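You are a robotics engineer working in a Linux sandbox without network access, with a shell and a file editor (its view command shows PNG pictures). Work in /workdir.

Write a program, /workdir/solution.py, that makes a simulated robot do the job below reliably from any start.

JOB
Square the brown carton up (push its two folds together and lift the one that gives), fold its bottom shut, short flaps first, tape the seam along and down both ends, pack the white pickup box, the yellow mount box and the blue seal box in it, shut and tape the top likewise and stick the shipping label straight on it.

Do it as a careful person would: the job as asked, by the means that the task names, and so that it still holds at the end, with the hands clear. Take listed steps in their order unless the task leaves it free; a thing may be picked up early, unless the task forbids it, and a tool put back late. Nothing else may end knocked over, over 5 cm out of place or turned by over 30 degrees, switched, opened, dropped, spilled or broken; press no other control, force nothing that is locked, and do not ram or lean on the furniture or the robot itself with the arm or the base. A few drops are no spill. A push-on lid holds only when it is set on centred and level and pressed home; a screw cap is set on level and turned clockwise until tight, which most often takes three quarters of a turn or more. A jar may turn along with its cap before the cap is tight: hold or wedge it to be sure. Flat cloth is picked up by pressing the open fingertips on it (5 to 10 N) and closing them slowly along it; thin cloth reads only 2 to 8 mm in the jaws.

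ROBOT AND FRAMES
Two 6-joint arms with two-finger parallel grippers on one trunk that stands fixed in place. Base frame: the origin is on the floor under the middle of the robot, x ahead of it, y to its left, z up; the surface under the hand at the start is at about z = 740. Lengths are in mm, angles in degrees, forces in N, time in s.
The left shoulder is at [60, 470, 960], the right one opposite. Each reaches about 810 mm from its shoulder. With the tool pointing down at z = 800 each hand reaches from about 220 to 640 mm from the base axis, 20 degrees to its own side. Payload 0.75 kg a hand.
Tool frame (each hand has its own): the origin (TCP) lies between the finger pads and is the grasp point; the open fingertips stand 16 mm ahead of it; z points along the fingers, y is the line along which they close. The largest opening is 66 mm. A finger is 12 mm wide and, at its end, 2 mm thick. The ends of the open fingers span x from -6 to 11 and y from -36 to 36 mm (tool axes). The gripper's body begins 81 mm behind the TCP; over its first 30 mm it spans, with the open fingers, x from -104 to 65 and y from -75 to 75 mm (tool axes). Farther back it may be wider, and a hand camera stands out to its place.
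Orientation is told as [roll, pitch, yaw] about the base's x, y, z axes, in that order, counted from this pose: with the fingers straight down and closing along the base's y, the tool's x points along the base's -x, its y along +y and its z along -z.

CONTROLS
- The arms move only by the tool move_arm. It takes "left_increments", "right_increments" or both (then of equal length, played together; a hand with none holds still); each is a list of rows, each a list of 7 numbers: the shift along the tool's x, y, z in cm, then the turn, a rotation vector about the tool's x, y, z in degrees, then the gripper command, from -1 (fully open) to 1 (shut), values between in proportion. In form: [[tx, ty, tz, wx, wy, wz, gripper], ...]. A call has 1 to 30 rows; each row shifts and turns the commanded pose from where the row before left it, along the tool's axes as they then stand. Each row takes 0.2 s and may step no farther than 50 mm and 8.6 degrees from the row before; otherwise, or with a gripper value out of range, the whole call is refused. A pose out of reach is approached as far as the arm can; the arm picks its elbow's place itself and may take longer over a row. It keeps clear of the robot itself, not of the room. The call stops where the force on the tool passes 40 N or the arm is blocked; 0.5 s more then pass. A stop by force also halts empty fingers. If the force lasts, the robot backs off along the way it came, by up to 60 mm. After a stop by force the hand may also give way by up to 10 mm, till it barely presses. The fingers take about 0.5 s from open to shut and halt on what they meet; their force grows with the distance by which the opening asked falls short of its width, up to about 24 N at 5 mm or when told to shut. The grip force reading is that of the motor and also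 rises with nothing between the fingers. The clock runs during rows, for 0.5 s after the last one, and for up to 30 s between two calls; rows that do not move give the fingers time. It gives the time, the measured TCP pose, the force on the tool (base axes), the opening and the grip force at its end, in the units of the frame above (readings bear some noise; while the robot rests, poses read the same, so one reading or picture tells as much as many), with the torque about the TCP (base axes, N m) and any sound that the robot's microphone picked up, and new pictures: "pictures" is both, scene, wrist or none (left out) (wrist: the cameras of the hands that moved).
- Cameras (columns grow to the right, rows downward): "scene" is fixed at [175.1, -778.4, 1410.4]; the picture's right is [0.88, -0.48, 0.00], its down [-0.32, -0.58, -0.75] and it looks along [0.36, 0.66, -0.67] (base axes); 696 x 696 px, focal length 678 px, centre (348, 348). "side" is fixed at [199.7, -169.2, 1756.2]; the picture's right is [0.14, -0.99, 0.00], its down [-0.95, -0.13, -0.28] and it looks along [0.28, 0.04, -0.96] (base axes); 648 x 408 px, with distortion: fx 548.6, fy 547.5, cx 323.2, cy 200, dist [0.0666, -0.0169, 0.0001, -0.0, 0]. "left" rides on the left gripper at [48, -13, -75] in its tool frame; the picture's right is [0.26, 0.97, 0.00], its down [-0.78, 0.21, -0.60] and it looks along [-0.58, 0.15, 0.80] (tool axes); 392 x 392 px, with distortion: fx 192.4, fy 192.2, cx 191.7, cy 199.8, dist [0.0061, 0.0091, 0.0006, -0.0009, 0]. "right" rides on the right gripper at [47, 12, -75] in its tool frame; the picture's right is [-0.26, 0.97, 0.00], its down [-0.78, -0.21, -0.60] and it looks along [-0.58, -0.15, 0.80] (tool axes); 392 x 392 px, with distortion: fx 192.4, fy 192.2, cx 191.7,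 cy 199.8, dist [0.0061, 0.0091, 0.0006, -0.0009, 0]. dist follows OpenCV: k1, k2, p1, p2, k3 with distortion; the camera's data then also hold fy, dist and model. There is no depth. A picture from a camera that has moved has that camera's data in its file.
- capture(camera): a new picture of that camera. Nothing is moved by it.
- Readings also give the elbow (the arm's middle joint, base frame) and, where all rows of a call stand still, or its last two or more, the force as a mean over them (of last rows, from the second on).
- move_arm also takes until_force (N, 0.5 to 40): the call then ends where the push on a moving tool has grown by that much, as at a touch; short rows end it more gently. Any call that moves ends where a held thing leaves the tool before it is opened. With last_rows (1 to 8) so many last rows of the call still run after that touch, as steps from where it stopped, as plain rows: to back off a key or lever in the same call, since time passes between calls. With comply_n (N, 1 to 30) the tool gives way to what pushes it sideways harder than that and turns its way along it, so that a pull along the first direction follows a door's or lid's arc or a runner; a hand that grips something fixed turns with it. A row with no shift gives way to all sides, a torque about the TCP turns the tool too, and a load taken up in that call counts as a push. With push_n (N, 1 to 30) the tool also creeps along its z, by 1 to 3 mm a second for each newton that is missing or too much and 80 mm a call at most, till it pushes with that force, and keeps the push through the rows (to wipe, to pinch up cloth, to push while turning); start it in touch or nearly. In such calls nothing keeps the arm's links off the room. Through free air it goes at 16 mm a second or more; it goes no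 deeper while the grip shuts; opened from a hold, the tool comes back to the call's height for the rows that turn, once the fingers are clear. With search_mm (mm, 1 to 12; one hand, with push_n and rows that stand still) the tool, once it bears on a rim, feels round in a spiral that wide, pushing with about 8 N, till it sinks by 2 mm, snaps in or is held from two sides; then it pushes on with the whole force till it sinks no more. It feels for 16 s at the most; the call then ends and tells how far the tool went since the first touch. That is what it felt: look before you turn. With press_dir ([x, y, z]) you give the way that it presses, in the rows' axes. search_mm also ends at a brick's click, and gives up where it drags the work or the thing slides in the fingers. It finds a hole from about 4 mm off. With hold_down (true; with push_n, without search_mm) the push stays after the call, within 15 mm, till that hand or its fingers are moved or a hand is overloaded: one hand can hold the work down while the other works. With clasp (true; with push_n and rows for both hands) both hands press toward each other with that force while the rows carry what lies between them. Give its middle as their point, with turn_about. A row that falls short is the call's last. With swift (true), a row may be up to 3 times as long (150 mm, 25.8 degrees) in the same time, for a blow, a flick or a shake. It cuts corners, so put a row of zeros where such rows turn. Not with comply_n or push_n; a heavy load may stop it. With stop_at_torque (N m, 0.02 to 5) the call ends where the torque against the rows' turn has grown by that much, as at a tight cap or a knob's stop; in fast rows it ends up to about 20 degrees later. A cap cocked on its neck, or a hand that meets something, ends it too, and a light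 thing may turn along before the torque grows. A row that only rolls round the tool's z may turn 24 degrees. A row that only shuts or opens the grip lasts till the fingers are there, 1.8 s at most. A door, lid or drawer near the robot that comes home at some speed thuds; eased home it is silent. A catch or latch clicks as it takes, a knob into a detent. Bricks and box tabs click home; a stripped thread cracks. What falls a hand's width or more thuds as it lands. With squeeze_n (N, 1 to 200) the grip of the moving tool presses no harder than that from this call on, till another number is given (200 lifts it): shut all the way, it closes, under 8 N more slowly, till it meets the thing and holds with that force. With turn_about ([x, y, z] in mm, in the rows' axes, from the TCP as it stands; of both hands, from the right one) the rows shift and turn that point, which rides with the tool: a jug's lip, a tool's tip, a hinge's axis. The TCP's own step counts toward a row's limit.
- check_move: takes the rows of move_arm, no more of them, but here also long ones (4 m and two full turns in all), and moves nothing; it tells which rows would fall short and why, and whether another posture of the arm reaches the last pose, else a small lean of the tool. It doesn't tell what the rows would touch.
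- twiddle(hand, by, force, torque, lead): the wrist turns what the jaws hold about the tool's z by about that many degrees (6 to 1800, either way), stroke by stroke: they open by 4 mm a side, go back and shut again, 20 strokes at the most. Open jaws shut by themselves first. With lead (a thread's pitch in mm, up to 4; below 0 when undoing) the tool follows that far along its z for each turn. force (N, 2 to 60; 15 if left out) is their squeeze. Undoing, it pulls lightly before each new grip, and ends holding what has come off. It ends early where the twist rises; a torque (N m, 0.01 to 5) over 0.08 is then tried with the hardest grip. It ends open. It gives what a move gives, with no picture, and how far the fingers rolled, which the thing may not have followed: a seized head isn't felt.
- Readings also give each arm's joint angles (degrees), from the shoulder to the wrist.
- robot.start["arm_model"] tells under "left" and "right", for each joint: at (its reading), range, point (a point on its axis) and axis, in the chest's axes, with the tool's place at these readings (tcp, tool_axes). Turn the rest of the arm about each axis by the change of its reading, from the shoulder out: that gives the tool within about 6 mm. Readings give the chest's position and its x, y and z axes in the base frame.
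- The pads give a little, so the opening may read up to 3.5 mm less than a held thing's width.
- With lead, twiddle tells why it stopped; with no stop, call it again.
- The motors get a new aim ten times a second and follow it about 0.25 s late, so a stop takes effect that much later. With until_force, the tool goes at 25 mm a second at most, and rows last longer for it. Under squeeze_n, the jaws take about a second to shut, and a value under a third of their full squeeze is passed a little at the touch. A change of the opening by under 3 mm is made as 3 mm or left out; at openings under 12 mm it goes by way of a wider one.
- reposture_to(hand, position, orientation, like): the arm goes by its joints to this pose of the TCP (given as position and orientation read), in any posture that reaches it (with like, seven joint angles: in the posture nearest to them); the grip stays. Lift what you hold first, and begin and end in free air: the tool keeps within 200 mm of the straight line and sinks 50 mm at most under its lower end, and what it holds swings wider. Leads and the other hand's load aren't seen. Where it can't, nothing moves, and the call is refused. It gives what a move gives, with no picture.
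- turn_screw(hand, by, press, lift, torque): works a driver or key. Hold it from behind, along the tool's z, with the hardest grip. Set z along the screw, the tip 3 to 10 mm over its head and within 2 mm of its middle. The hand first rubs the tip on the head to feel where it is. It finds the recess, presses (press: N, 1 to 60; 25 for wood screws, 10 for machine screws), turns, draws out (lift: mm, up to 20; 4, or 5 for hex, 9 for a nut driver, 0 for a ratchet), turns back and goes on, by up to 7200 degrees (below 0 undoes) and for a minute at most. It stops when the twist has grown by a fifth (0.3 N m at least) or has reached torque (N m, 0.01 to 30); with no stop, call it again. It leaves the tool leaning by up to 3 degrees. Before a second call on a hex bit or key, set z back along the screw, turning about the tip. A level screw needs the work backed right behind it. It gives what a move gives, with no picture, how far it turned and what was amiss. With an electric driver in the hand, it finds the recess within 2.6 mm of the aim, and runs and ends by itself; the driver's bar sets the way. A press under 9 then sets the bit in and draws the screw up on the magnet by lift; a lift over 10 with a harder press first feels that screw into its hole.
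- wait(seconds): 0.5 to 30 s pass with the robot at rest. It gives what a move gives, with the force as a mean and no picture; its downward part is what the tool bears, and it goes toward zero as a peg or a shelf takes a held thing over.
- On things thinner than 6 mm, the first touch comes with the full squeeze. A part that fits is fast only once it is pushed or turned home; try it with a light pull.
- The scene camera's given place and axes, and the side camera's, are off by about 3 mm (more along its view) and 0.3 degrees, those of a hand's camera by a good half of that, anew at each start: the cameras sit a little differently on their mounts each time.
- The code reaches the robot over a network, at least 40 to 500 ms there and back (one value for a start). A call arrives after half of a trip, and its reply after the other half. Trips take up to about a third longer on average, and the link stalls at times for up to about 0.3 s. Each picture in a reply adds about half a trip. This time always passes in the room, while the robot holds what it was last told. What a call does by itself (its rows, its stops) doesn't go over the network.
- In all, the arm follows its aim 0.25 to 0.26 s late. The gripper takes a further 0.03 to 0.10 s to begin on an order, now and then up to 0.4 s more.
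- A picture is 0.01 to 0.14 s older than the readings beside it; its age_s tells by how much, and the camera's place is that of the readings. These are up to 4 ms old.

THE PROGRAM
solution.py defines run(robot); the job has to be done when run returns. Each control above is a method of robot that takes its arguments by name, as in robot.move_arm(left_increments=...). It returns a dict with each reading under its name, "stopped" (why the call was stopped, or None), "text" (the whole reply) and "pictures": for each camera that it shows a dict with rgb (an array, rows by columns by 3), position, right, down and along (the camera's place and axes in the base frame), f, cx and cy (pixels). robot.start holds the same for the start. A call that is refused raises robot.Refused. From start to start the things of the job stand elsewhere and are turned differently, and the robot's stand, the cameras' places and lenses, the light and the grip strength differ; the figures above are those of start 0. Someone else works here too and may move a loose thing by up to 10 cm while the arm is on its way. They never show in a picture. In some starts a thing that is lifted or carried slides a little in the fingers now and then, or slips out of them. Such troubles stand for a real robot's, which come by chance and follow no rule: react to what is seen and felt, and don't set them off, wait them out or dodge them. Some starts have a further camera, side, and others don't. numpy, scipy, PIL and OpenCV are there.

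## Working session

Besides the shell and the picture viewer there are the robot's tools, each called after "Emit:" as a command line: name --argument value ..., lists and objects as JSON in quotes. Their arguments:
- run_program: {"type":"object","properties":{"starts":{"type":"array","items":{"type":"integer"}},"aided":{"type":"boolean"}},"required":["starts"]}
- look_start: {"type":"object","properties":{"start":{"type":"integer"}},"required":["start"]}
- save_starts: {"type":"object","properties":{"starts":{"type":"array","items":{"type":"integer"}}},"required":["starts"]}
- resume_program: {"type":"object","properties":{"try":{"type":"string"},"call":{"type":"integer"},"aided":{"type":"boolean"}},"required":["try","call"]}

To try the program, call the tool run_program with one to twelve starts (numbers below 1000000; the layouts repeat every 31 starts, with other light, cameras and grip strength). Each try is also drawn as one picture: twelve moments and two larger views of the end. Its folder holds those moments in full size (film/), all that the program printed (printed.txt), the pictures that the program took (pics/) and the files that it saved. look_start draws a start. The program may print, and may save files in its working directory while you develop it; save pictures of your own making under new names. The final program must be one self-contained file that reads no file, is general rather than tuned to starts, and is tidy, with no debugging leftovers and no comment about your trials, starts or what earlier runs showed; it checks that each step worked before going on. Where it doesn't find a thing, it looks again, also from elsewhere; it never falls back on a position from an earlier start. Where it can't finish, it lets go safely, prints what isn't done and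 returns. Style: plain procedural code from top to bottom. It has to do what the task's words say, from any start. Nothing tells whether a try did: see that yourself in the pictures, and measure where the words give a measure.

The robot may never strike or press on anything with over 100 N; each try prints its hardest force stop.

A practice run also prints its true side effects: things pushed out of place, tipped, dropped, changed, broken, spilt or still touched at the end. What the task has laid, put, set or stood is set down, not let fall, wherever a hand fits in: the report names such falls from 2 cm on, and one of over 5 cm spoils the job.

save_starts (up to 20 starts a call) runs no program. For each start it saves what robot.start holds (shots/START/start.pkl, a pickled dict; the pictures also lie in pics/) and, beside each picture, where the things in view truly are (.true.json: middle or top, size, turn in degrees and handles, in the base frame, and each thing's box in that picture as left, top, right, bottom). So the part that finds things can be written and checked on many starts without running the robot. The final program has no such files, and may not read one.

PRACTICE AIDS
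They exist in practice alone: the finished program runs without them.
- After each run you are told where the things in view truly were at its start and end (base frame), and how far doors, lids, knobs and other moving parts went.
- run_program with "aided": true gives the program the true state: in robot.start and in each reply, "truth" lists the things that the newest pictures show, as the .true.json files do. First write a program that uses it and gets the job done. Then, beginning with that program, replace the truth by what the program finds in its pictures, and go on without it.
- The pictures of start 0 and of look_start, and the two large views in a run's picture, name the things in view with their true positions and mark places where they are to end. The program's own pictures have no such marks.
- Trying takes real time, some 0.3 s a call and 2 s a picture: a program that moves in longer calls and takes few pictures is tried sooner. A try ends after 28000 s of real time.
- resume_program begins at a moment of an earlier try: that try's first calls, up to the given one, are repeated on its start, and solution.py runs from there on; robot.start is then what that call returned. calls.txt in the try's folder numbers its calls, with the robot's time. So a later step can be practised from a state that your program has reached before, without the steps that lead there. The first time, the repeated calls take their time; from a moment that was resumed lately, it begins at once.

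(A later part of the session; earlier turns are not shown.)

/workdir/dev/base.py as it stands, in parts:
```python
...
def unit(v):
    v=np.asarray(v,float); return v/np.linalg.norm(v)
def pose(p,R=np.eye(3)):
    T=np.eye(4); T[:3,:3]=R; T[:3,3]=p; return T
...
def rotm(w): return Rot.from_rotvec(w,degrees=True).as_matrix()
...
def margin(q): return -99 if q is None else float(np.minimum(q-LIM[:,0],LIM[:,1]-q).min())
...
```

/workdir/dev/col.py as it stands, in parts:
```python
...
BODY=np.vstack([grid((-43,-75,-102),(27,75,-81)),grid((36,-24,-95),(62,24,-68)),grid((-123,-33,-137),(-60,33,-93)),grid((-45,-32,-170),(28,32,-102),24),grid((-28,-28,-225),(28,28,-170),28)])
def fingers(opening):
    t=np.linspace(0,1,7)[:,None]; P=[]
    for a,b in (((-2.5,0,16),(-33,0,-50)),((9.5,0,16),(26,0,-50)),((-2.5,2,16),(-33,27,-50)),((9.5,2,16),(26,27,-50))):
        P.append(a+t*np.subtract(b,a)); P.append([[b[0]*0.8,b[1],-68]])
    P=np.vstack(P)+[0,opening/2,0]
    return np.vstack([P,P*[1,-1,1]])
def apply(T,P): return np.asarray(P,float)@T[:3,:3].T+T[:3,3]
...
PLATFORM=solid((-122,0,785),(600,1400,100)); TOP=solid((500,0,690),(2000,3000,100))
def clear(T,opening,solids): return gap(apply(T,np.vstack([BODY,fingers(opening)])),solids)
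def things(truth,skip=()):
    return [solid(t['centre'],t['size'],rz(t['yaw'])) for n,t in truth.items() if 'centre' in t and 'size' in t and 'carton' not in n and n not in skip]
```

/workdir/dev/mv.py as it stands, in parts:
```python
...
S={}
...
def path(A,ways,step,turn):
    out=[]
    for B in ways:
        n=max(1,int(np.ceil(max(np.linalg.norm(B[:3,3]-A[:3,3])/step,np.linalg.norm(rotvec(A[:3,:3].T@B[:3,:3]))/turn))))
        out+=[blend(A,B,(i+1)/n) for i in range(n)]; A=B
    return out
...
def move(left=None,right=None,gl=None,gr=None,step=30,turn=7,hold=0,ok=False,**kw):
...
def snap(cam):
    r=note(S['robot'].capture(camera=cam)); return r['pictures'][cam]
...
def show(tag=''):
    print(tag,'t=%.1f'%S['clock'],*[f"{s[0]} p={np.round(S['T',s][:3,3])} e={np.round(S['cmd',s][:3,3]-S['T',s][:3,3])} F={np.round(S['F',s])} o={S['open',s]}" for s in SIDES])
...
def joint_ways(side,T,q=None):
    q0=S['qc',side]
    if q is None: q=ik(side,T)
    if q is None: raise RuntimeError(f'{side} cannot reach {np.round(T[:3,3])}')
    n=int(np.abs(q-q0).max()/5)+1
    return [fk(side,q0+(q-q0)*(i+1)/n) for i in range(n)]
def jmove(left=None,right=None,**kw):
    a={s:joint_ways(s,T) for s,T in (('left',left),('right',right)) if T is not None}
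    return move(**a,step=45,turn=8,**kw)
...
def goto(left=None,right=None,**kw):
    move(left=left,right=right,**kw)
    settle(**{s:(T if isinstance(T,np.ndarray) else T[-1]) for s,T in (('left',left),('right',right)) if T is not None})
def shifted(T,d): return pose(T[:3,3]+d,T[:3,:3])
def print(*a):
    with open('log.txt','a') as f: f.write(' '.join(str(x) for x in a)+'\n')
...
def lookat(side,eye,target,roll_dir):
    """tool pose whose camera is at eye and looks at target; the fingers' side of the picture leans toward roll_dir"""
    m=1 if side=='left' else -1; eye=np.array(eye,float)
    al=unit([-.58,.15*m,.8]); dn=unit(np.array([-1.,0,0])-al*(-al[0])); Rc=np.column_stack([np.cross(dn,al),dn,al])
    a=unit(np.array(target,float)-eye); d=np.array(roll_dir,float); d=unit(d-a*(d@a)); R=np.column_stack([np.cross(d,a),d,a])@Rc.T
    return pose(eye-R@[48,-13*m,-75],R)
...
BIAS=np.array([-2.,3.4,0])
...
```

```bash
cd /workdir; cat dev/base.py; cat dev/mv.py; cat dev/col.py
```

```text
import numpy as np, cv2, json, pickle, os
from scipy.spatial.transform import Rotation as Rot
SIDES=('left','right')
SG={'left':-1.0,'right':1.0}
SH={'left':np.array([60.,470.,960.]),'right':np.array([60.,-470.,960.])}
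DOWN=np.diag([-1.,1.,-1.])
LIM=np.array([[-175,175],[-104,70],[2,178],[-175,175],[-105,126],[-175,175]],float)
def rx(a): return Rot.from_euler('x',a,degrees=True).as_matrix()
def ry(a): return Rot.from_euler('y',a,degrees=True).as_matrix()
def rz(a): return Rot.from_euler('z',a,degrees=True).as_matrix()
def unit(v):
    v=np.asarray(v,float); return v/np.linalg.norm(v)
def pose(p,R=np.eye(3)):
    T=np.eye(4); T[:3,:3]=R; T[:3,3]=p; return T
def inv(T): return pose(-T[:3,:3].T@T[:3,3],T[:3,:3].T)
def from_rpy(o): return Rot.from_euler('xyz',o,degrees=True).as_matrix()@DOWN
def to_rpy(R): return Rot.from_matrix(R@DOWN).as_euler('xyz',degrees=True)
def rotvec(R): return Rot.from_matrix(R).as_rotvec(degrees=True)
def rotm(w): return Rot.from_rotvec(w,degrees=True).as_matrix()
def axes(z,y):
    z=unit(z); y=np.asarray(y,float); y=unit(y-z*(y@z)); return np.column_stack([np.cross(y,z),y,z])
TOOL=np.array([[0,0,1.],[0,1,0],[-1,0,0]])
HAND=199.7
def chain(side,q):
    s=SG[side]
    R1=rz(s*q[0]); R2=R1@ry(q[1]); el=SH[side]+R2@[60,0,300.]
    R3=R2@ry(q[2]-90); wr=el+R3@[300.,0,0]
    R4=R3@rx(s*q[3]); R5=R4@ry(q[4]); R6=R5@rx(s*q[5])
    T=pose(wr+R6@[HAND,0,0],R6@TOOL)
    pts=[SH[side],SH[side],el,wr,wr,wr]
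    ax=[s*R1[:,2],R1[:,1],R1[:,1],s*R3[:,0],R4[:,1],s*R5[:,0]]
    return T,np.array(pts),np.array(ax)
def fk(side,q): return chain(side,q)[0]
def jac(side,q):
    T,p,a=chain(side,q)
    return np.vstack([np.cross(a,T[:3,3]-p).T/1000,a.T])
def wrap(a): return (np.asarray(a)+180)%360-180
def ik(side,T,near=None):
    s=SG[side]
    d=T[:3,3]-HAND*T[:3,2]-SH[side]
    yaw=np.degrees(np.arctan2(d[1],d[0])); r=np.hypot(d[0],d[1]); D=np.linalg.norm(d); a=np.hypot(60,300)
    if D>=a+300-0.5: return None
    up=np.degrees(np.arctan2(d[2],r))+np.degrees(np.arccos(np.clip((a*a+D*D-300**2)/(2*a*D),-1,1)))
    q2=np.degrees(np.arctan2(300,60))-up
    ex,ez=a*np.cos(np.radians(up)),a*np.sin(np.radians(up))
    pitch=-np.degrees(np.arctan2(d[2]-ez,r-ex))
    q3=pitch+90-q2
    M=(rz(yaw)@ry(pitch)).T@T[:3,:3]@TOOL.T
    b=np.degrees(np.arccos(np.clip(M[0,0],-1,1)))
    a4=np.degrees(np.arctan2(M[1,0],-M[2,0])); a6=np.degrees(np.arctan2(M[0,1],M[0,2]))
    c=[np.array([s*yaw,q2,q3,s*a4,b,s*a6]),np.array([s*yaw,q2,q3,s*wrap(a4+180),-b,s*wrap(a6+180)])]
    if near is None: return min(c,key=lambda q:abs(q[3]))
    for q in c:
        q[3]=near[3]+wrap(q[3]-near[3]); q[5]=near[5]+wrap(q[5]-near[5])
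    return min(c,key=lambda q:np.abs(q-near).sum())
def margin(q): return -99 if q is None else float(np.minimum(q-LIM[:,0],LIM[:,1]-q).min())
def q6(r,side):
    q=r[side+'_joint angles']; return np.array([q[0],q[1],q[3],q[4],q[5],q[6]],float)
def read_pose(r,side): return pose(r[side+'_position'],from_rpy(r[side+'_orientation']))
def blend(A,B,t): return pose(A[:3,3]+(B[:3,3]-A[:3,3])*t,A[:3,:3]@rotm(rotvec(A[:3,:3].T@B[:3,:3])*t))
def project(cam,P):
    d=np.atleast_2d(P)-cam['position']
    z=d@cam['along']; x=d@cam['right']/z; y=d@cam['down']/z
    if 'dist' in cam:
        k1,k2,p1,p2,k3=cam['dist']; r2=x*x+y*y; g=1+r2*(k1+r2*(k2+r2*k3))
        x,y=x*g+2*p1*x*y+p2*(r2+2*x*x),y*g+p1*(r2+2*y*y)+2*p2*x*y
    return np.column_stack([cam['cx']+cam['f']*x,cam['cy']+cam.get('fy',cam['f'])*y])
def rays(cam,px):
    px=np.atleast_2d(np.asarray(px,float))
    K=np.array([[cam['f'],0,cam['cx']],[0,cam.get('fy',cam['f']),cam['cy']],[0,0,1]])
    n=cv2.undistortPoints(px.reshape(-1,1,2),K,np.asarray(cam.get('dist',np.zeros(5)),float)).reshape(-1,2)
    return n[:,:1]*cam['right']+n[:,1:]*cam['down']+cam['along']
def on_plane(cam,px,z):
    d=rays(cam,px); return cam['position']+d*((z-cam['position'][2])/d[:,2:3])
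def load_cam(path):
    from PIL import Image
    c=json.load(open(path+'.json'))
    for k in ('position','right','down','along','dist'):
        if k in c: c[k]=np.array(c[k],float)
    c['rgb']=np.array(Image.open(path+'.png').convert('RGB')); return c
from col import *
S={}
LOG=[]
OFFS={5:([0.1,0.03,0.2,-0.35,0.07,-2.0],[-1.37,0.07,0.1,4.68,-0.15,-1.75]),10:([-1.33,-0.75,1.25,2.5,1.45,-0.4],[-0.24,-0.42,0.74,2.34,-1.99,0.89])}
try: START=int(os.getcwd().split('start')[-1].split('_')[0])
except ValueError: START=10
OFF={s:np.array(o) for s,o in zip(SIDES,OFFS.get(START%31,OFFS[10]))}
def note(r):
    for s in SIDES:
        if s+'_position' in r:
            S['Tr',s]=read_pose(r,s); q=ik(s,S['Tr',s],q6(r,s)); q=q6(r,s) if q is None or np.abs(q-q6(r,s)).max()>1.5 else q
            S['q',s]=q+OFF[s]; S['T',s]=fk(s,S['q',s]); S['F',s]=np.array(r[s+'_force']); S['M',s]=np.array(r[s+'_torque']); S['open',s]=r[s+'_opening']
    if r.get('truth'): S['truth']={t['name']:t for t in r['truth']}
    if 'clock' in r: S['clock']=r['clock']
    return r
def init(robot,grip=None):
    S['robot']=robot; note(robot.start)
    if any(('T',s) not in S for s in SIDES): note(robot.wait(seconds=0.5))
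    for s in SIDES:
        resync(s); S['grip',s]=-1.0 if S['open',s]>62 else 1.0
    if S.get('resume'):
        import glob
        L=pickle.load(open(sorted(glob.glob(f"/workdir/runs/{S['resume']}*"))[-1]+'/log.pkl','rb')); t=robot.start.get('clock',S['clock']-0.5)
        LOG.extend(l for l in L if l['r']['clock']<=t+0.05); l=LOG[-1]
        if not l['r']['stopped']:
            for s in SIDES:
                S['raw',s]=l['cmd'][s].copy(); S['qc',s]=ik(s,S['raw',s],S['q',s])+OFF[s]; S['cmd',s]=fk(s,S['qc',s])
        for s in SIDES: S['grip',s]=l.get('grip',{}).get(s,S['grip',s])
def resync(s):
    S['cmd',s]=S['T',s].copy(); S['qc',s]=S['q',s].copy(); S['raw',s]=S['Tr',s].copy()
def path(A,ways,step,turn):
    out=[]
    for B in ways:
        n=max(1,int(np.ceil(max(np.linalg.norm(B[:3,3]-A[:3,3])/step,np.linalg.norm(rotvec(A[:3,:3].T@B[:3,:3]))/turn))))
        out+=[blend(A,B,(i+1)/n) for i in range(n)]; A=B
    return out
class Halt(Exception): pass
def move(left=None,right=None,gl=None,gr=None,step=30,turn=7,hold=0,ok=False,**kw):
    goals={'left':left,'right':right}; g={'left':gl,'right':gr}; P={}
    for s in SIDES:
        if g[s] is not None: S['grip',s]=g[s]
        if goals[s] is not None or g[s] is not None:
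            w=goals[s] if goals[s] is not None else [S['cmd',s]]
            if isinstance(w,np.ndarray): w=[w]
            P[s]=path(S['cmd',s],w,step,turn)
    n=max(len(p) for p in P.values())+hold
    for s in P: P[s]=P[s]+[P[s][-1]]*(n-len(P[s]))
    for i in range(0,n,30):
        args={}
        for s in P:
            rows=[]
            for B in P[s][i:i+30]:
                q=ik(s,B,S['qc',s])
                if q is None or margin(q-OFF[s])<0: raise RuntimeError(f'{s} cannot reach {np.round(B[:3,3])} {q}')
                S['qc',s]=q; raw=fk(s,q-OFF[s]); D=inv(S['raw',s])@raw; S['raw',s]=raw; rows.append([*(D[:3,3]/10),*rotvec(D[:3,:3]),S['grip',s]]); S['cmd',s]=B
            args[s+'_increments']=[[float(x) for x in r] for r in rows]
        k=dict(kw)
        if i+30<n: k.pop('pictures',None)
        r=note(S['robot'].move_arm(**args,**k))
        LOG.append({'cmd':{s:S['raw',s].copy() for s in SIDES},'grip':{s:S['grip',s] for s in SIDES},'r':{k:v for k,v in r.items() if k!='pictures'}})
        for key in r:
            if 'out of reach' in key: r['stopped']=LOG[-1]['r']['stopped']=key[:5]+str(r[key])
        if r['stopped']:
            print('STOP',r['stopped'][:110])
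            for s in P: resync(s)
            if 'held thing' in r['stopped'] and S.get('again',0)<4 and not ok:
                S['again']=S.get('again',0)+1
                r=move(**{s:P[s][-1] for s in P},step=step,turn=turn,**kw); S['again']=0; return r
            if not ok and 'until_force' not in kw: raise Halt()
            break
    return r
def snap(cam):
    r=note(S['robot'].capture(camera=cam)); return r['pictures'][cam]
def wait(t): return note(S['robot'].wait(seconds=t))
def show(tag=''):
    print(tag,'t=%.1f'%S['clock'],*[f"{s[0]} p={np.round(S['T',s][:3,3])} e={np.round(S['cmd',s][:3,3]-S['T',s][:3,3])} F={np.round(S['F',s])} o={S['open',s]}" for s in SIDES])
def carton(tag=''):
    t=S.get('truth',{}); c=t.get('brown carton',{})
    print(tag,'carton',c.get('centre'),c.get('yaw'),c.get('tilt'),' '.join(n[13]+n.split()[3][0].upper()+'=%.1f'%v['now'] for n,v in sorted(t.items(),key=lambda x:x[0].split()[::-1]) if 'now' in v and (abs(v['now'])>0.4 and 'wall' not in n or 'left wall' in n or 'right wall' in n)),'back',t.get('brown carton back wall',{}).get('centre'))
def save_log(): pickle.dump(LOG,open('log.pkl','wb'))
def tool(side,p,tilt=0,az=None,roll=0):
    """tool leaning by tilt from straight down toward azimuth az (default: away from the shoulder), then rolled"""
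    p=np.asarray(p,float)
    if az is None: d=p-SH[side]; az=np.degrees(np.arctan2(d[1],d[0]))
    return pose(p,rz(az)@ry(-tilt)@DOWN@rz(roll))

def joint_ways(side,T,q=None):
    q0=S['qc',side]
    if q is None: q=ik(side,T)
    if q is None: raise RuntimeError(f'{side} cannot reach {np.round(T[:3,3])}')
    n=int(np.abs(q-q0).max()/5)+1
    return [fk(side,q0+(q-q0)*(i+1)/n) for i in range(n)]
def jmove(left=None,right=None,**kw):
    a={s:joint_ways(s,T) for s,T in (('left',left),('right',right)) if T is not None}
    return move(**a,step=45,turn=8,**kw)
def settle(n=2,tol=1.5,**goals):
    for k in range(n):
        a={}
        for s,T in goals.items():
            if np.linalg.norm(T[:3,3]-S['T',s][:3,3])>tol:
                a[s]=fk(s,S['qc',s]+ik(s,T,S['q',s])-S['q',s])
        if a: move(**a)
def goto(left=None,right=None,**kw):
    move(left=left,right=right,**kw)
    settle(**{s:(T if isinstance(T,np.ndarray) else T[-1]) for s,T in (('left',left),('right',right)) if T is not None})
def shifted(T,d): return pose(T[:3,3]+d,T[:3,:3])
def print(*a):
    with open('log.txt','a') as f: f.write(' '.join(str(x) for x in a)+'\n')
def tip(side,p,tilt=0,az=None,roll=0,at=(0,0,16)):
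    T=tool(side,p,tilt,az,roll); return shifted(T,-T[:3,:3]@np.array(at,float))

def guard(f):
    def run(robot):
        init(robot)
        try: f(robot)
        except Halt: show('halt'); snap('scene')
        except Exception:
            import traceback,sys; tb=traceback.extract_tb(sys.exc_info()[2]); print('ERROR',[(f.name,f.lineno) for f in tb[1:]],repr(sys.exc_info()[1]))
        save_log()
    return run
def lookat(side,eye,target,roll_dir):
    """tool pose whose camera is at eye and looks at target; the fingers' side of the picture leans toward roll_dir"""
    m=1 if side=='left' else -1; eye=np.array(eye,float)
    al=unit([-.58,.15*m,.8]); dn=unit(np.array([-1.,0,0])-al*(-al[0])); Rc=np.column_stack([np.cross(dn,al),dn,al])
    a=unit(np.array(target,float)-eye); d=np.array(roll_dir,float); d=unit(d-a*(d@a)); R=np.column_stack([np.cross(d,a),d,a])@Rc.T
    return pose(eye-R@[48,-13*m,-75],R)
def calib_pics(c,n=8,seed=1):
    rng=np.random.default_rng(seed); home=np.array([10,-10,90,0,90,10.])
    move(right=joint_ways('right',None,home),step=45,turn=8)
    for side in SIDES:
        C=[]
        while len(C)<n:
            p=np.array([rng.uniform(c[0]-130,c[0]+20),c[1]-SG[side]*rng.uniform(-60,200),rng.uniform(900,1060)])
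            tilt=rng.uniform(0,60); d=p-SH[side]; az=np.degrees(np.arctan2(d[1],d[0]))+rng.uniform(-50,50)
            T=tool(side,p,tilt,az,rng.uniform(-170,170)); q=ik(side,T)
            if margin(q)<10 or q[2]<25 or q[4]<20 or p[0]<280: continue
            camp=T[:3,3]+T[:3,:3]@[48,0,-75]; al=T[:3,:3]@[-.42,.12*-SG[side],.9]
            if unit(c-camp)@al<np.cos(np.radians(25)) or np.linalg.norm(c-camp)<230: continue
            C.append(q)
        for q in sorted(C,key=lambda q:q[5]):
            r=move(**{side:joint_ways(side,None,q)},step=45,turn=8,pictures='wrist'); LOG[-1]['pic']=r['pictures'][side]; LOG[-1]['side']=side
        move(**{side:joint_ways(side,None,home)},step=45,turn=8)
def place(p,z,y,at=(3.5,0,16)):
    R=axes(z,y); return pose(np.array(p,float)-R@np.array(at,float),R)
def tipat(side,at=(3.5,0,16)): return (S['T',side]@[*at,1])[:3]

KJ=np.array([70,230,350,55,200,10.])
def loaded(side,T,F,at=(3.5,0,16)):
    """command that holds the tool at T while it pushes with F at the point at"""
    q=ik(side,T,S['qc',side]); F=np.array(F,float); M=np.cross(T[:3,:3]@np.array(at,float)/1000,F)
    return fk(side,q+np.degrees(jac(side,q).T@np.r_[F,M]/KJ))
BIAS=np.array([-2.,3.4,0])
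def flat_frame():
    snap('scene'); t=S['truth']
    a=np.array(t['brown carton left wall']['pivot']); b=np.array(t['brown carton back wall']['pivot']); u=unit((b-a)*[1,1,0])
    p=a-150*u*np.cos(np.radians(t['brown carton left wall']['now']))+BIAS; p[2]=740; yaw=np.degrees(np.arctan2(u[1],u[0]))
    return pose(p,rz(yaw)),yaw

def park(side,name,to):
    t=S['truth'][name]; p=np.array(t['centre'])+BIAS; a=t['yaw']
    d=p-SH[side]; az=np.degrees(np.arctan2(d[1],d[0])); a=az+(a-az+90)%180-90
    B=lambda p,z:pose([p[0],p[1],z],rz(a)@DOWN); g='g'+side[0]
    jmove(**{side:B(p,850),g:-1}); goto(**{side:B(p,805)}); move(**{side:B(p,756)},step=10); move(**{g:1},hold=3,squeeze_n=12)
    move(**{side:[B(p,860),B(to,860)]}); move(**{side:B(to,756)},step=15); move(**{g:-1},hold=2,squeeze_n=200); move(**{side:B(to,870)})
np.set_printoptions(suppress=True,precision=1)
from base import *
def grid(lo,hi,gap=16):
    ax=[np.linspace(a,b,max(2,int(np.ceil((b-a)/gap))+1)) for a,b in zip(lo,hi)]
    P=np.array(np.meshgrid(*ax)).reshape(3,-1).T
    return P[(np.isclose(P,lo)|np.isclose(P,hi)).sum(1)>=2]
BODY=np.vstack([grid((-43,-75,-102),(27,75,-81)),grid((36,-24,-95),(62,24,-68)),grid((-123,-33,-137),(-60,33,-93)),grid((-45,-32,-170),(28,32,-102),24),grid((-28,-28,-225),(28,28,-170),28)])
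def fingers(opening):
    t=np.linspace(0,1,7)[:,None]; P=[]
    for a,b in (((-2.5,0,16),(-33,0,-50)),((9.5,0,16),(26,0,-50)),((-2.5,2,16),(-33,27,-50)),((9.5,2,16),(26,27,-50))):
        P.append(a+t*np.subtract(b,a)); P.append([[b[0]*0.8,b[1],-68]])
    P=np.vstack(P)+[0,opening/2,0]
    return np.vstack([P,P*[1,-1,1]])
def apply(T,P): return np.asarray(P,float)@T[:3,:3].T+T[:3,3]
def solid(centre,size,R=np.eye(3)): return inv(pose(centre,R)),np.array(size,float)/2
def gap(P,solids):
    out=999.
    for F,h in solids:
        d=np.abs(apply(F,P))-h; out=min(out,(np.linalg.norm(np.maximum(d,0),axis=1)+np.minimum(d.max(1),0)).min())
    return out
PLATFORM=solid((-122,0,785),(600,1400,100)); TOP=solid((500,0,690),(2000,3000,100))
def clear(T,opening,solids): return gap(apply(T,np.vstack([BODY,fingers(opening)])),solids)
def things(truth,skip=()):
    return [solid(t['centre'],t['size'],rz(t['yaw'])) for n,t in truth.items() if 'centre' in t and 'size' in t and 'carton' not in n and n not in skip]
```

View /workdir/start0/pics/000_scene.png

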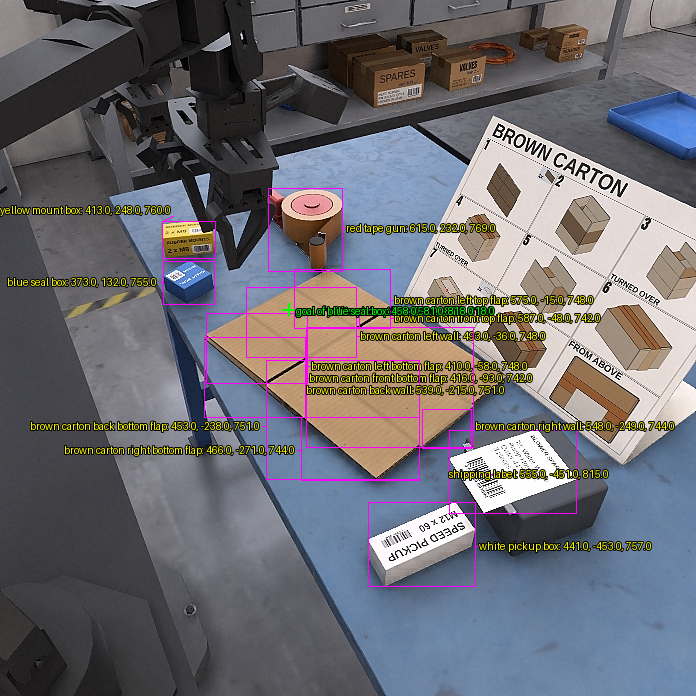

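```bash
cd /workdir; ls shots/10 shots/10/pics; python -c "
import json
for t in json.load(open('shots/10/pics/'+sorted(f for f in __import__('os').listdir('shots/10/pics') if 'scene' in f and 'true' in f)[0])): print(t)
" | cut -c1-420; ls runs/023_start10 runs/023_start10/pics
```

```text
shots/10:
pics
start.pkl

shots/10/pics:
000_left.json
000_left.png
000_left.true.json
000_right.json
000_right.png
000_right.true.json
000_scene.json
000_scene.png
000_scene.true.json
000_side.json
000_side.png
000_side.true.json
time_s
things
runs/023_start10:
calls.txt
film
film.png
log.pkl
log.txt
pics
printed.txt
solution.py

runs/023_start10/pics:
000_left.json
000_left.png
000_right.json
000_right.png
000_scene.json
000_scene.png
000_side.json
000_side.png
002_left.json
002_left.png
007_left.json
007_left.png
012_left.json
012_left.png
016_left.json
016_left.png
```

```bash
cd /workdir; cat dev/mont.py | head -30; python dev/mont.py 023 2 600 '0[01][267]_left'; python -c "
import json
for t in json.load(open('shots/10/pics/000_scene.true.json'))['things']: print(t)
" | cut -c1-380
```

```text
import sys,glob,os
from PIL import Image, ImageDraw
# usage: mont.py run cols size pattern... ; writes /tmp/a.png
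run=sys.argv[1]; cols=int(sys.argv[2]); W=int(sys.argv[3])
if run=='last': run=sorted(glob.glob('/workdir/runs/*'))[-1]
else: run=sorted(glob.glob(f'/workdir/runs/{run}*'))[-1]
crop=None; fs=[]
for p in sys.argv[4:]:
    if p.startswith('crop='): crop=tuple(map(int,p[5:].split(','))) if p[5:] else None; continue
    fs+=[(f,crop) for f in sorted(glob.glob(f'{run}/{p}.png' if '/' in p else f'{run}/pics/{p}.png')) if not os.path.basename(f).startswith('000') or p.startswith('000')]
ims=[]
for f,c in fs:
    im=Image.open(f).convert('RGB')
    if c: im=im.crop(c)
    im=im.resize((W,int(W*im.height/im.width)),Image.LANCZOS); ImageDraw.Draw(im).text((3,3),os.path.basename(f)[:-4],fill=(255,255,0)); ims.append(im)
H=max(i.height for i in ims); rows=(len(ims)+cols-1)//cols
M=Image.new('RGB',(W*cols,H*rows))
for k,im in enumerate(ims): M.paste(im,(k%cols*W,k//cols*H))
M.save('/tmp/a.png'); print(run,len(ims),M.size)
/workdir/runs/023_start10 4 (1200, 1200)
{'name': 'white pickup box', 'centre': [309.0, -508.0, 757.0], 'size': [110.0, 40.0, 34.0], 'yaw': -71.0, 'tilt': 0, 'foot_top_z': [740.0, 774.0], 'box': [77, 358, 160, 415]}
{'name': 'brown carton inside', 'top': [344.0, -109.0, 818.0], 'size': [208.0, 138.0], 'yaw': -87.0}
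{'name': 'yellow mount box', 'centre': [366.0, 218.0, 760.0], 'size': [85.0, 46.0, 40.0], 'yaw': 34.0, 'tilt': 0, 'foot_top_z': [740.0, 780.0], 'box': [552, 326, 621, 388]}
{'name': 'blue seal box', 'centre': [341.0, 96.0, 755.0], 'size': [56.0, 56.0, 30.0], 'yaw': -35.0, 'tilt': 0, 'foot_top_z': [740.0, 770.0], 'box': [482, 332, 530, 380]}
{'name': 'shipping label', 'centre': [568.0, -398.0, 815.0], 'size': [76.0, 114.0, 0.0], 'yaw': -95.0, 'tilt': 0, 'foot_top_z': [814.0, 816.0], 'box': [146, 473, 216, 562]}
{'name': 'brown carton left bottom flap', 'centre': [302.0, -76.0, 748.0], 'handles': [[273.0, -101.0, 749.0]], 'moves': 'turns', 'axis': [0.05, -1.0, 0.03], 'pivot': [340.0, -74.0, 748.0], 'now': 0.0, 'shut_open': [90.0, 0.0], 'box': [346, 328, 444, 377]}
{'name': 'brown carton left wall', 'centre': [387.0, -72.0, 748.0], 'moves': 'turns', 'axis': [-1.0, -0.05, 0.0], 'pivot': [390.0, -147.0, 749.0], 'now': 2.0, 'shut_open': [90.0, 0.0], 'box': [354, 363, 464, 428]}
{'name': 'brown carton front bottom flap', 'centre': [300.0, -111.0, 742.0], 'handles': [[268.0, -77.0, 742.0]], 'moves': 'turns', 'axis': [-0.05, 1.0, 0.0], 'pivot': [338.0, -109.0, 742.0], 'now': 0.0, 'shut_open': [90.0, 0.0], 'box': [343, 328, 426, 376]}
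{'name': 'brown carton left top flap', 'centre': [471.0, -67.0, 748.0], 'handles': [[501.0, -66.0, 748.0]], 'moves': 'turns', 'axis': [-0.05, 1.0, -0.03], 'pivot': [433.0, -69.0, 748.0], 'now': 0.0, 'shut_open': [90.0, 0.0], 'box': [368, 412, 477, 473]}
{'name': 'brown carton front top flap', 'centre': [477.0, -102.0, 742.0], 'handles': [[507.0, -101.0, 742.0]], 'moves': 'turns', 'axis': [0.05, -1.0, 0.0], 'pivot': [439.0, -104.0, 742.0], 'now': 0.0, 'shut_open': [90.0, 0.0], 'box': [331, 432, 478, 488]}
{'name': 'brown carton back wall', 'centre': [396.0, -256.0, 751.0], 'moves': 'turns', 'axis': [-1.0, -0.05, 0.0], 'pivot': [401.0, -366.0, 749.0], 'now': 178.0, 'shut_open': [90.0, 0.0], 'box': [210, 374, 367, 457]}
{'name': 'brown carton back bottom flap', 'centre': [307.0, -261.0, 751.0], 'handles': [[279.0, -298.0, 751.0]], 'moves': 'turns', 'axis': [0.05, -1.0, 0.0], 'pivot': [345.0, -259.0, 751.0], 'now': 0.0, 'shut_open': [90.0, 0.0], 'box': [210, 338, 351, 398]}
{'name': 'brown carton back top flap', 'centre': [484.0, -252.0, 751.0], 'handles': [[514.0, -251.0, 751.0]], 'moves': 'turns', 'axis': [-0.05, 1.0, 0.0], 'pivot': [446.0, -254.0, 751.0], 'now': 0.0, 'shut_open': [90.0, 0.0], 'box': [218, 430, 376, 502]}
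{'name': 'label feeder', 'centre': [594.0, -400.0, 777.0], 'size': [120.0, 118.0, 75.0], 'yaw': -95.0, 'tilt': 0, 'foot_top_z': [740.0, 815.0], 'box': [126, 489, 239, 607]}
{'name': 'red tape gun', 'centre': [549.0, 230.0, 769.0], 'size': [307.0, 125.0, 58.0], 'yaw': -78.0, 'tilt': 0, 'foot_top_z': [740.0, 798.0], 'handles': [[512.0, 317.0, 769.0]], 'box': [524, 411, 696, 511]}
```

View /tmp/a.png

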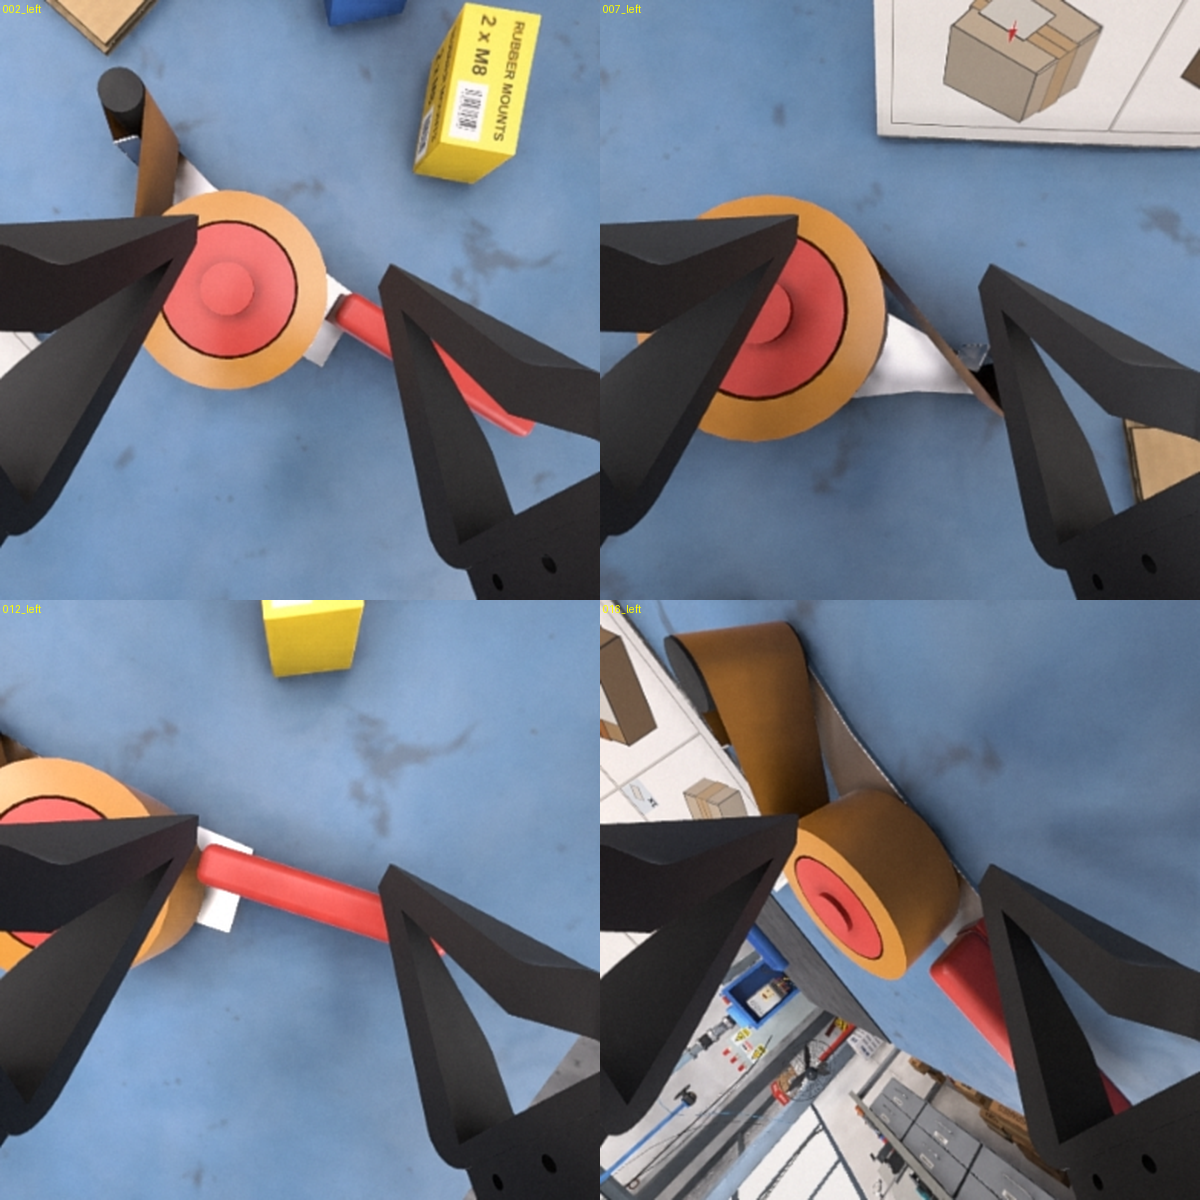

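```bash
cd /workdir; cat dev/dry.py; cat >> dev/mv.py <<'EOF'

def hand_pts(side,T=None):
    return apply(S['T',side] if T is None else T,np.vstack([BODY,fingers(S['open',side])]))
def view(side,eye,target,solids=(),pic=True,joint=True):
    """put that hand's camera at eye, looking at target, with the roll that has most room"""
    best=None; eye=np.array(eye,float); target=np.array(target,float)
    for a in range(-180,180,15):
        T=lookat(side,eye,target,rotm(unit(target-eye)*a)@[0,0,-1.]); q=ik(side,T)
        if margin(q)<5: continue
        c=clear(T,66,[PLATFORM,TOP,*solids]); sc=min(c,25)-abs(a)/20
        if c>8 and (best is None or sc>best[0]): best=(sc,T)
    if best is None: print('no view',eye); return
    r=(jmove if joint else move)(**{side:best[1]})
    if pic: return snap(side)
EOF
cat > solution.py <<'EOF'
import sys; sys.path.insert(0,'/workdir/dev')
from mv import *
GRIP=np.array([-48,-20,-7.])
ROLLER=np.array([146,-48,0.])
def held(p,az,lean):
    """tool pose with the roller centre at p, tool z level toward az, gun leaning (handle leading for lean>0)"""
    R=rz(az)@ry(-90)@DOWN; R=rotm(-R[:,2]*lean)@R
    d=ROLLER-GRIP; return pose(np.array(p,float)-R@[-d[0],d[1],-d[2]],R)
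@guard
def run(robot):
    G=pose(np.array([549.,230,769])+BIAS,rz(-78))
    T=G@pose(GRIP,DOWN)
    jmove(left=shifted(T,[0,0,110])); goto(left=shifted(T,[0,0,50])); snap('left'); goto(left=T,step=12); show('down')
    move(gl=1,hold=3); show('shut'); snap('left')
    move(left=shifted(T,[0,0,60]),step=10); show('up'); snap('scene'); print(S['truth']['red tape gun'])
    move(left=shifted(T,[-40,0,260]),step=20)
    H=held((420,-20,880),-45,0)
    move(left=H,step=20,turn=5); show('held'); snap('scene'); print(S['truth']['red tape gun']); snap('left')
    sol=things(S['truth'],['red tape gun'])
    for e in [(330,-130,900),(300,-20,880),(420,-150,880),(510,-110,900)]:
        view('right',e,(420,-20,895),sol)
        move(right=shifted(S['cmd','right'],[0,-70,20]))
EOF
python dev/dry.py 10
```

```text
# dry run of solution.py against an ideal arm: dry.py START | dry.py RUNPREFIX CALL
import sys,os,glob,importlib.util
sys.path.insert(0,'/workdir/dev')
from col import *
class Mock:
    class Refused(Exception): pass
    def __init__(s,st):
        s.start=st; s.T={k:read_pose(st,k) for k in SIDES}; s.q={k:q6(st,k) for k in SIDES}; s.o={k:st[k+'_opening'] for k in SIDES}; s.t=0
    def rep(s):
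        r={'stopped':None,'clock':s.t,'text':'','pictures':s.start.get('pictures',{}),'truth':s.start.get('truth')}
        for k in SIDES:
            q=s.q[k]; r.update({k+'_position':list(s.T[k][:3,3]),k+'_orientation':list(to_rpy(s.T[k][:3,:3])),k+'_joint angles':[q[0],q[1],0,*q[2:]],k+'_force':[0,0,0],k+'_mean force':[0,0,0],k+'_torque':[0,0,0],k+'_opening':s.o[k],k+'_gripper_force':0})
        return r
    def move_arm(s,**kw):
        for k in SIDES:
            for row in kw.get(k+'_increments') or []:
                assert np.linalg.norm(row[:3])<=5.001 and (np.linalg.norm(row[3:6])<=8.6 or np.hypot(row[3],row[4])<1e-6),row
                s.T[k]=s.T[k]@pose(np.array(row[:3])*10,rotm(row[3:6])); s.q[k]=ik(k,s.T[k],s.q[k]); s.o[k]=33*(1-row[6])
                if clear(s.T[k],s.o[k],[PLATFORM])<2: print('PLATFORM',k,s.T[k][:3,3].round(),round(clear(s.T[k],s.o[k],[PLATFORM])))
        s.t+=0.8+0.2*max(len(kw.get(k+'_increments') or []) for k in SIDES); return s.rep()
    def capture(s,camera): return {'pictures':{camera:None},'truth':s.start.get('truth')}
    def wait(s,seconds): return s.rep()
if len(sys.argv)==2:
    st=pickle.load(open(f'/workdir/shots/{sys.argv[1]}/start.pkl','rb')); st['truth']=[t for f in glob.glob(f'/workdir/shots/{sys.argv[1]}/pics/*.true.json') for t in json.load(open(f))['things']]
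else:
    L=pickle.load(open(sorted(glob.glob(f'/workdir/runs/{sys.argv[1]}*'))[-1]+'/log.pkl','rb')); c=int(sys.argv[2]); st=L[-1]['r'] if c<0 else [l for l in L if l.get('call')==c][0]['r']
os.makedirs('/tmp/dry',exist_ok=True); os.chdir('/tmp/dry'); open('log.txt','w')
sp=importlib.util.spec_from_file_location('sol','/workdir/solution.py'); m=importlib.util.module_from_spec(sp); sp.loader.exec_module(m)
R=Mock(st); m.run(R); t=open('log.txt').read()
print('DRY',t[t.find('ERROR'):][-500:] if 'ERROR' in t else 'ok %.0f s'%R.t)
DRY ERROR [('run', 18), ('move', 54)] RuntimeError('left cannot reach [455.  84. 793.] [  40.9   39.7  112.4  163.    34.6 -177.8]')
```

```bash
cd /workdir; cat > solution.py <<'EOF'
import sys; sys.path.insert(0,'/workdir/dev')
from mv import *
GRIP=np.array([-52,-20,-7.])
ROLLER=np.array([146,-48,0.])
FLIP=np.diag([1.,-1,-1])
def held(p,az,lean):
    """tool pose with the roller centre at p, tool z level toward az, gun leaning (handle leading for lean>0)"""
    R=rz(az)@ry(-90)@DOWN; R=rotm(-R[:,2]*lean)@R
    return pose(np.array(p,float)-R@FLIP@(ROLLER-GRIP),R)
@guard
def run(robot):
    G=pose(np.array([549.,230,769])+BIAS,rz(-78))
    T=G@pose(GRIP,FLIP)
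    jmove(left=shifted(T,[0,0,110])); goto(left=shifted(T,[0,0,50])); snap('left'); goto(left=T,step=12); show('down')
    move(gl=1,hold=3); show('shut'); snap('left')
    move(left=shifted(T,[0,0,60]),step=10); show('up'); snap('scene'); print(S['truth']['red tape gun'])
    move(left=shifted(T,[-40,0,260]),step=20)
    H=held((420,-20,880),-45,0)
    move(left=joint_ways('left',H),step=20,turn=5); show('held'); snap('scene'); print(S['truth']['red tape gun']); snap('left')
    sol=things(S['truth'],['red tape gun'])
    for e in [(330,-130,900),(300,-20,880),(420,-150,880),(510,-110,900)]:
        view('right',e,(420,-20,895),sol)
        move(right=shifted(S['cmd','right'],[0,-70,20]))
EOF
python dev/dry.py 10; cat /tmp/dry/log.txt | cut -c1-200
```

```text
DRY ok 58 s
down t=6.6 l p=[517. 280. 762.] e=[ 0.  0. -0.] F=[0 0 0] o=66.0 r p=[ 389. -313. 1074.] e=[0. 0. 0.] F=[0 0 0] o=65.9
shut t=8.2 l p=[517. 280. 762.] e=[ 0.  0. -0.] F=[0 0 0] o=0.0 r p=[ 389. -313. 1074.] e=[0. 0. 0.] F=[0 0 0] o=65.9
up t=10.2 l p=[517. 280. 822.] e=[ 0.  0. -0.] F=[0 0 0] o=0.0 r p=[ 389. -313. 1074.] e=[0. 0. 0.] F=[0 0 0] o=65.9
{'name': 'red tape gun', 'centre': [549.0, 230.0, 769.0], 'size': [307.0, 125.0, 58.0], 'yaw': -78.0, 'tilt': 0, 'foot_top_z': [740.0, 798.0], 'handles': [[512.0, 317.0, 769.0]], 'box': [188, 239, 333
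held t=28.0 l p=[ 405.  -45. 1078.] e=[ 0.  0. -0.] F=[0 0 0] o=0.0 r p=[ 389. -313. 1074.] e=[0. 0. 0.] F=[0 0 0] o=65.9
{'name': 'red tape gun', 'centre': [549.0, 230.0, 769.0], 'size': [307.0, 125.0, 58.0], 'yaw': -78.0, 'tilt': 0, 'foot_top_z': [740.0, 798.0], 'handles': [[512.0, 317.0, 769.0]], 'box': [188, 239, 333
```

Emit:
run_program --starts '[10]' --aided true

```text
start 10: the program ran to its end; ended at 57 s after 31 calls; force stops 0; side effects: pack gun is still touched; picture: runs/024_start10/film.png
truly, at the start (base frame, mm): white pickup box middle [309.0, -508.0, 757.0], turned -71.0 degrees; brown carton inside top [344.0, -109.0, 818.0], turned -87.0 degrees; yellow mount box middle [366.0, 218.0, 760.0], turned 34.0 degrees; blue seal box middle [341.0, 96.0, 755.0], turned -35.0 degrees; shipping label middle [568.0, -398.0, 815.0], turned -95.0 degrees; brown carton left bottom flap middle [302.0, -76.0, 748.0], turned to 0.0 degrees (shut 90.0, open 0.0); brown carton left wall middle [387.0, -72.0, 748.0], turned to 2.0 degrees (shut 90.0, open 0.0); brown carton front bottom flap middle [300.0, -111.0, 742.0], turned to 0.0 degrees (shut 90.0, open 0.0); brown carton left top flap middle [471.0, -67.0, 748.0], turned to 0.0 degrees (shut 90.0, open 0.0); brown carton front top flap middle [477.0, -102.0, 742.0], turned to 0.0 degrees (shut 90.0, open 0.0); brown carton back wall middle [396.0, -256.0, 751.0], turned to 178.0 degrees (shut 90.0, open 0.0); brown carton back bottom flap middle [307.0, -261.0, 751.0], turned to 0.0 degrees (shut 90.0, open 0.0); brown carton back top flap middle [484.0, -252.0, 751.0], turned to 0.0 degrees (shut 90.0, open 0.0); label feeder middle [594.0, -400.0, 777.0], turned -95.0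 degrees; red tape gun middle [549.0, 230.0, 769.0], turned -78.0 degrees
truly, at the end (base frame, mm): white pickup box middle [309.0, -508.0, 757.0], turned -71.0 degrees; brown carton inside top [344.0, -109.0, 818.0], turned -87.0 degrees; yellow mount box middle [366.0, 218.0, 760.0], turned 34.0 degrees; blue seal box middle [341.0, 96.0, 755.0], turned -35.0 degrees; shipping label middle [568.0, -398.0, 815.0], turned -95.0 degrees; red tape gun middle [382.0, -41.0, 1014.0], turned 130.0 degrees; brown carton left top flap middle [471.0, -67.0, 748.0], turned to 0.0 degrees (shut 90.0, open 0.0); brown carton front top flap middle [477.0, -102.0, 742.0], turned to 0.0 degrees (shut 90.0, open 0.0); brown carton left wall middle [387.0, -72.0, 748.0], turned to 2.0 degrees (shut 90.0, open 0.0); brown carton back top flap middle [484.0, -252.0, 751.0], turned to 0.0 degrees (shut 90.0, open 0.0); brown carton back wall middle [396.0, -256.0, 751.0], turned to 178.0 degrees (shut 90.0, open 0.0); brown carton left bottom flap middle [302.0, -76.0, 748.0], turned to 0.0 degrees (shut 90.0, open 0.0); brown carton front bottom flap middle [300.0, -111.0, 742.0], turned to 0.0 degrees (shut 90.0, open 0.0); brown carton back bottom flap middle [307.0, -261.0, 751.0], turned to 0.0 degrees (shut 90.0, open 0.0); leaflet middle [771.0, -66.0, 873.0], turned -93.0 degrees; label feeder middle [594.0, -400.0, 777.0], turned -95.0 degrees
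truly, parts that move: brown carton left bottom flap turns from 90 (shut) to 0 (open) degrees: 0 at the start, 0 to 0 on the way, 0 at the end; brown carton left wall turns from 90 (shut) to 0 (open) degrees: 2 at the start, 2 to 2 on the way, 2 at the end; brown carton front bottom flap turns from 90 (shut) to 0 (open) degrees: 0 at the start, 0 to 0 on the way, 0 at the end; brown carton left top flap turns from 90 (shut) to 0 (open) degrees: 0 at the start, 0 to 0 on the way, 0 at the end; brown carton front top flap turns from 90 (shut) to 0 (open) degrees: 0 at the start, 0 to 0 on the way, 0 at the end; brown carton back wall turns from 90 (shut) to 0 (open) degrees: 178 at the start, 178 to 178 on the way, 178 at the end; brown carton back bottom flap turns from 90 (shut) to 0 (open) degrees: 0 at the start, 0 to 0 on the way, 0 at the end; brown carton back top flap turns from 90 (shut) to 0 (open) degrees: 0 at the start, 0 to 0 on the way, 0 at the end
```

```bash
cd /workdir; dev/l; ls runs/024*/pics | grep png | tr '\n' ' '; python dev/mont.py last 3 460 '0*_right' '0*_scene'
```

```text
/workdir/runs/024_start10
down t=8.2 l p=[516. 281. 760.] e=[ 3.  3. -1.] F=[-10.   5.   2.] o=65.9 r p=[ 388. -313. 1074.] e=[0. 0. 0.] F=[2. 2. 2.] o=65.9
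shut t=9.8 l p=[516. 281. 760.] e=[ 3.  3. -1.] F=[-9.  3.  3.] o=21.7 r p=[ 388. -313. 1074.] e=[0. 0. 0.] F=[1. 0. 1.] o=65.9
up t=11.8 l p=[507. 282. 801.] e=[10. -2. 21.] F=[  4.  -2. -12.] o=21.8 r p=[ 388. -313. 1074.] e=[0. 0. 0.] F=[2. 1. 0.] o=65.9
{'name': 'red tape gun', 'centre': [543.0, 229.0, 797.0], 'size': [307.0, 125.0, 58.0], 'yaw': -80.0, 'tilt': 14, 'foot_top_z': [729.0, 864.0], 'handles': [[510.0, 315.0, 819.0]]}
held t=28.8 l p=[ 407.  -47. 1055.] e=[-2.  2. 23.] F=[  7. -13.  -9.] o=21.6 r p=[ 388. -313. 1074.] e=[0. 0. 0.] F=[2. 0. 0.] o=65.9
{'name': 'red tape gun', 'centre': [415.0, -79.0, 1003.0], 'size': [307.0, 125.0, 58.0], 'yaw': -45.0, 'tilt': 128, 'foot_top_z': [864.0, 1143.0], 'handles': [[387.0, -26.0, 1077.0]]}
000_left.png 000_right.png 000_scene.png 000_side.png 005_left.png 010_left.png 013_scene.png 020_scene.png 021_left.png 025_right.png 029_right.png 034_right.png 038_right.png /workdir/runs/024_start10 6 (1380, 920)
```

View /tmp/a.png

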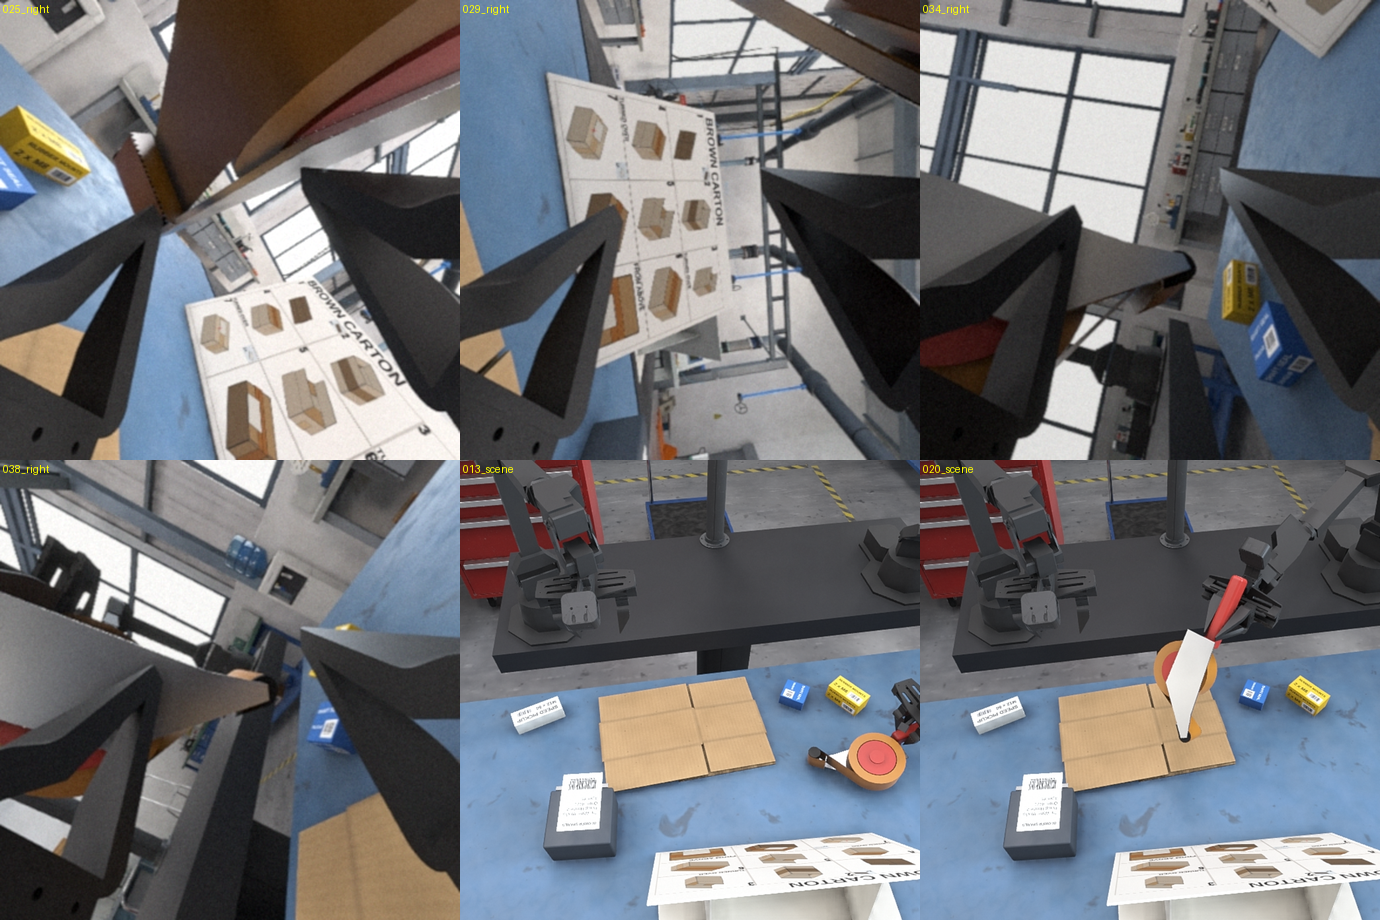

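```bash
cd /workdir; python - <<'EOF'
from PIL import Image
r='runs/024_start10/'
ims=[Image.open(r+'pics/010_left.png').resize((450,450)),Image.open(r+'pics/021_left.png').resize((450,450)),Image.open(r+'pics/020_scene.png').crop((300,120,570,440)).resize((540,640),Image.LANCZOS)]
M=Image.new('RGB',(990,900))
M.paste(ims[0],(0,0));M.paste(ims[1],(0,450));M.paste(ims[2],(450,0));M.save('/tmp/a.png')
EOF
```

```text
(no output)
```

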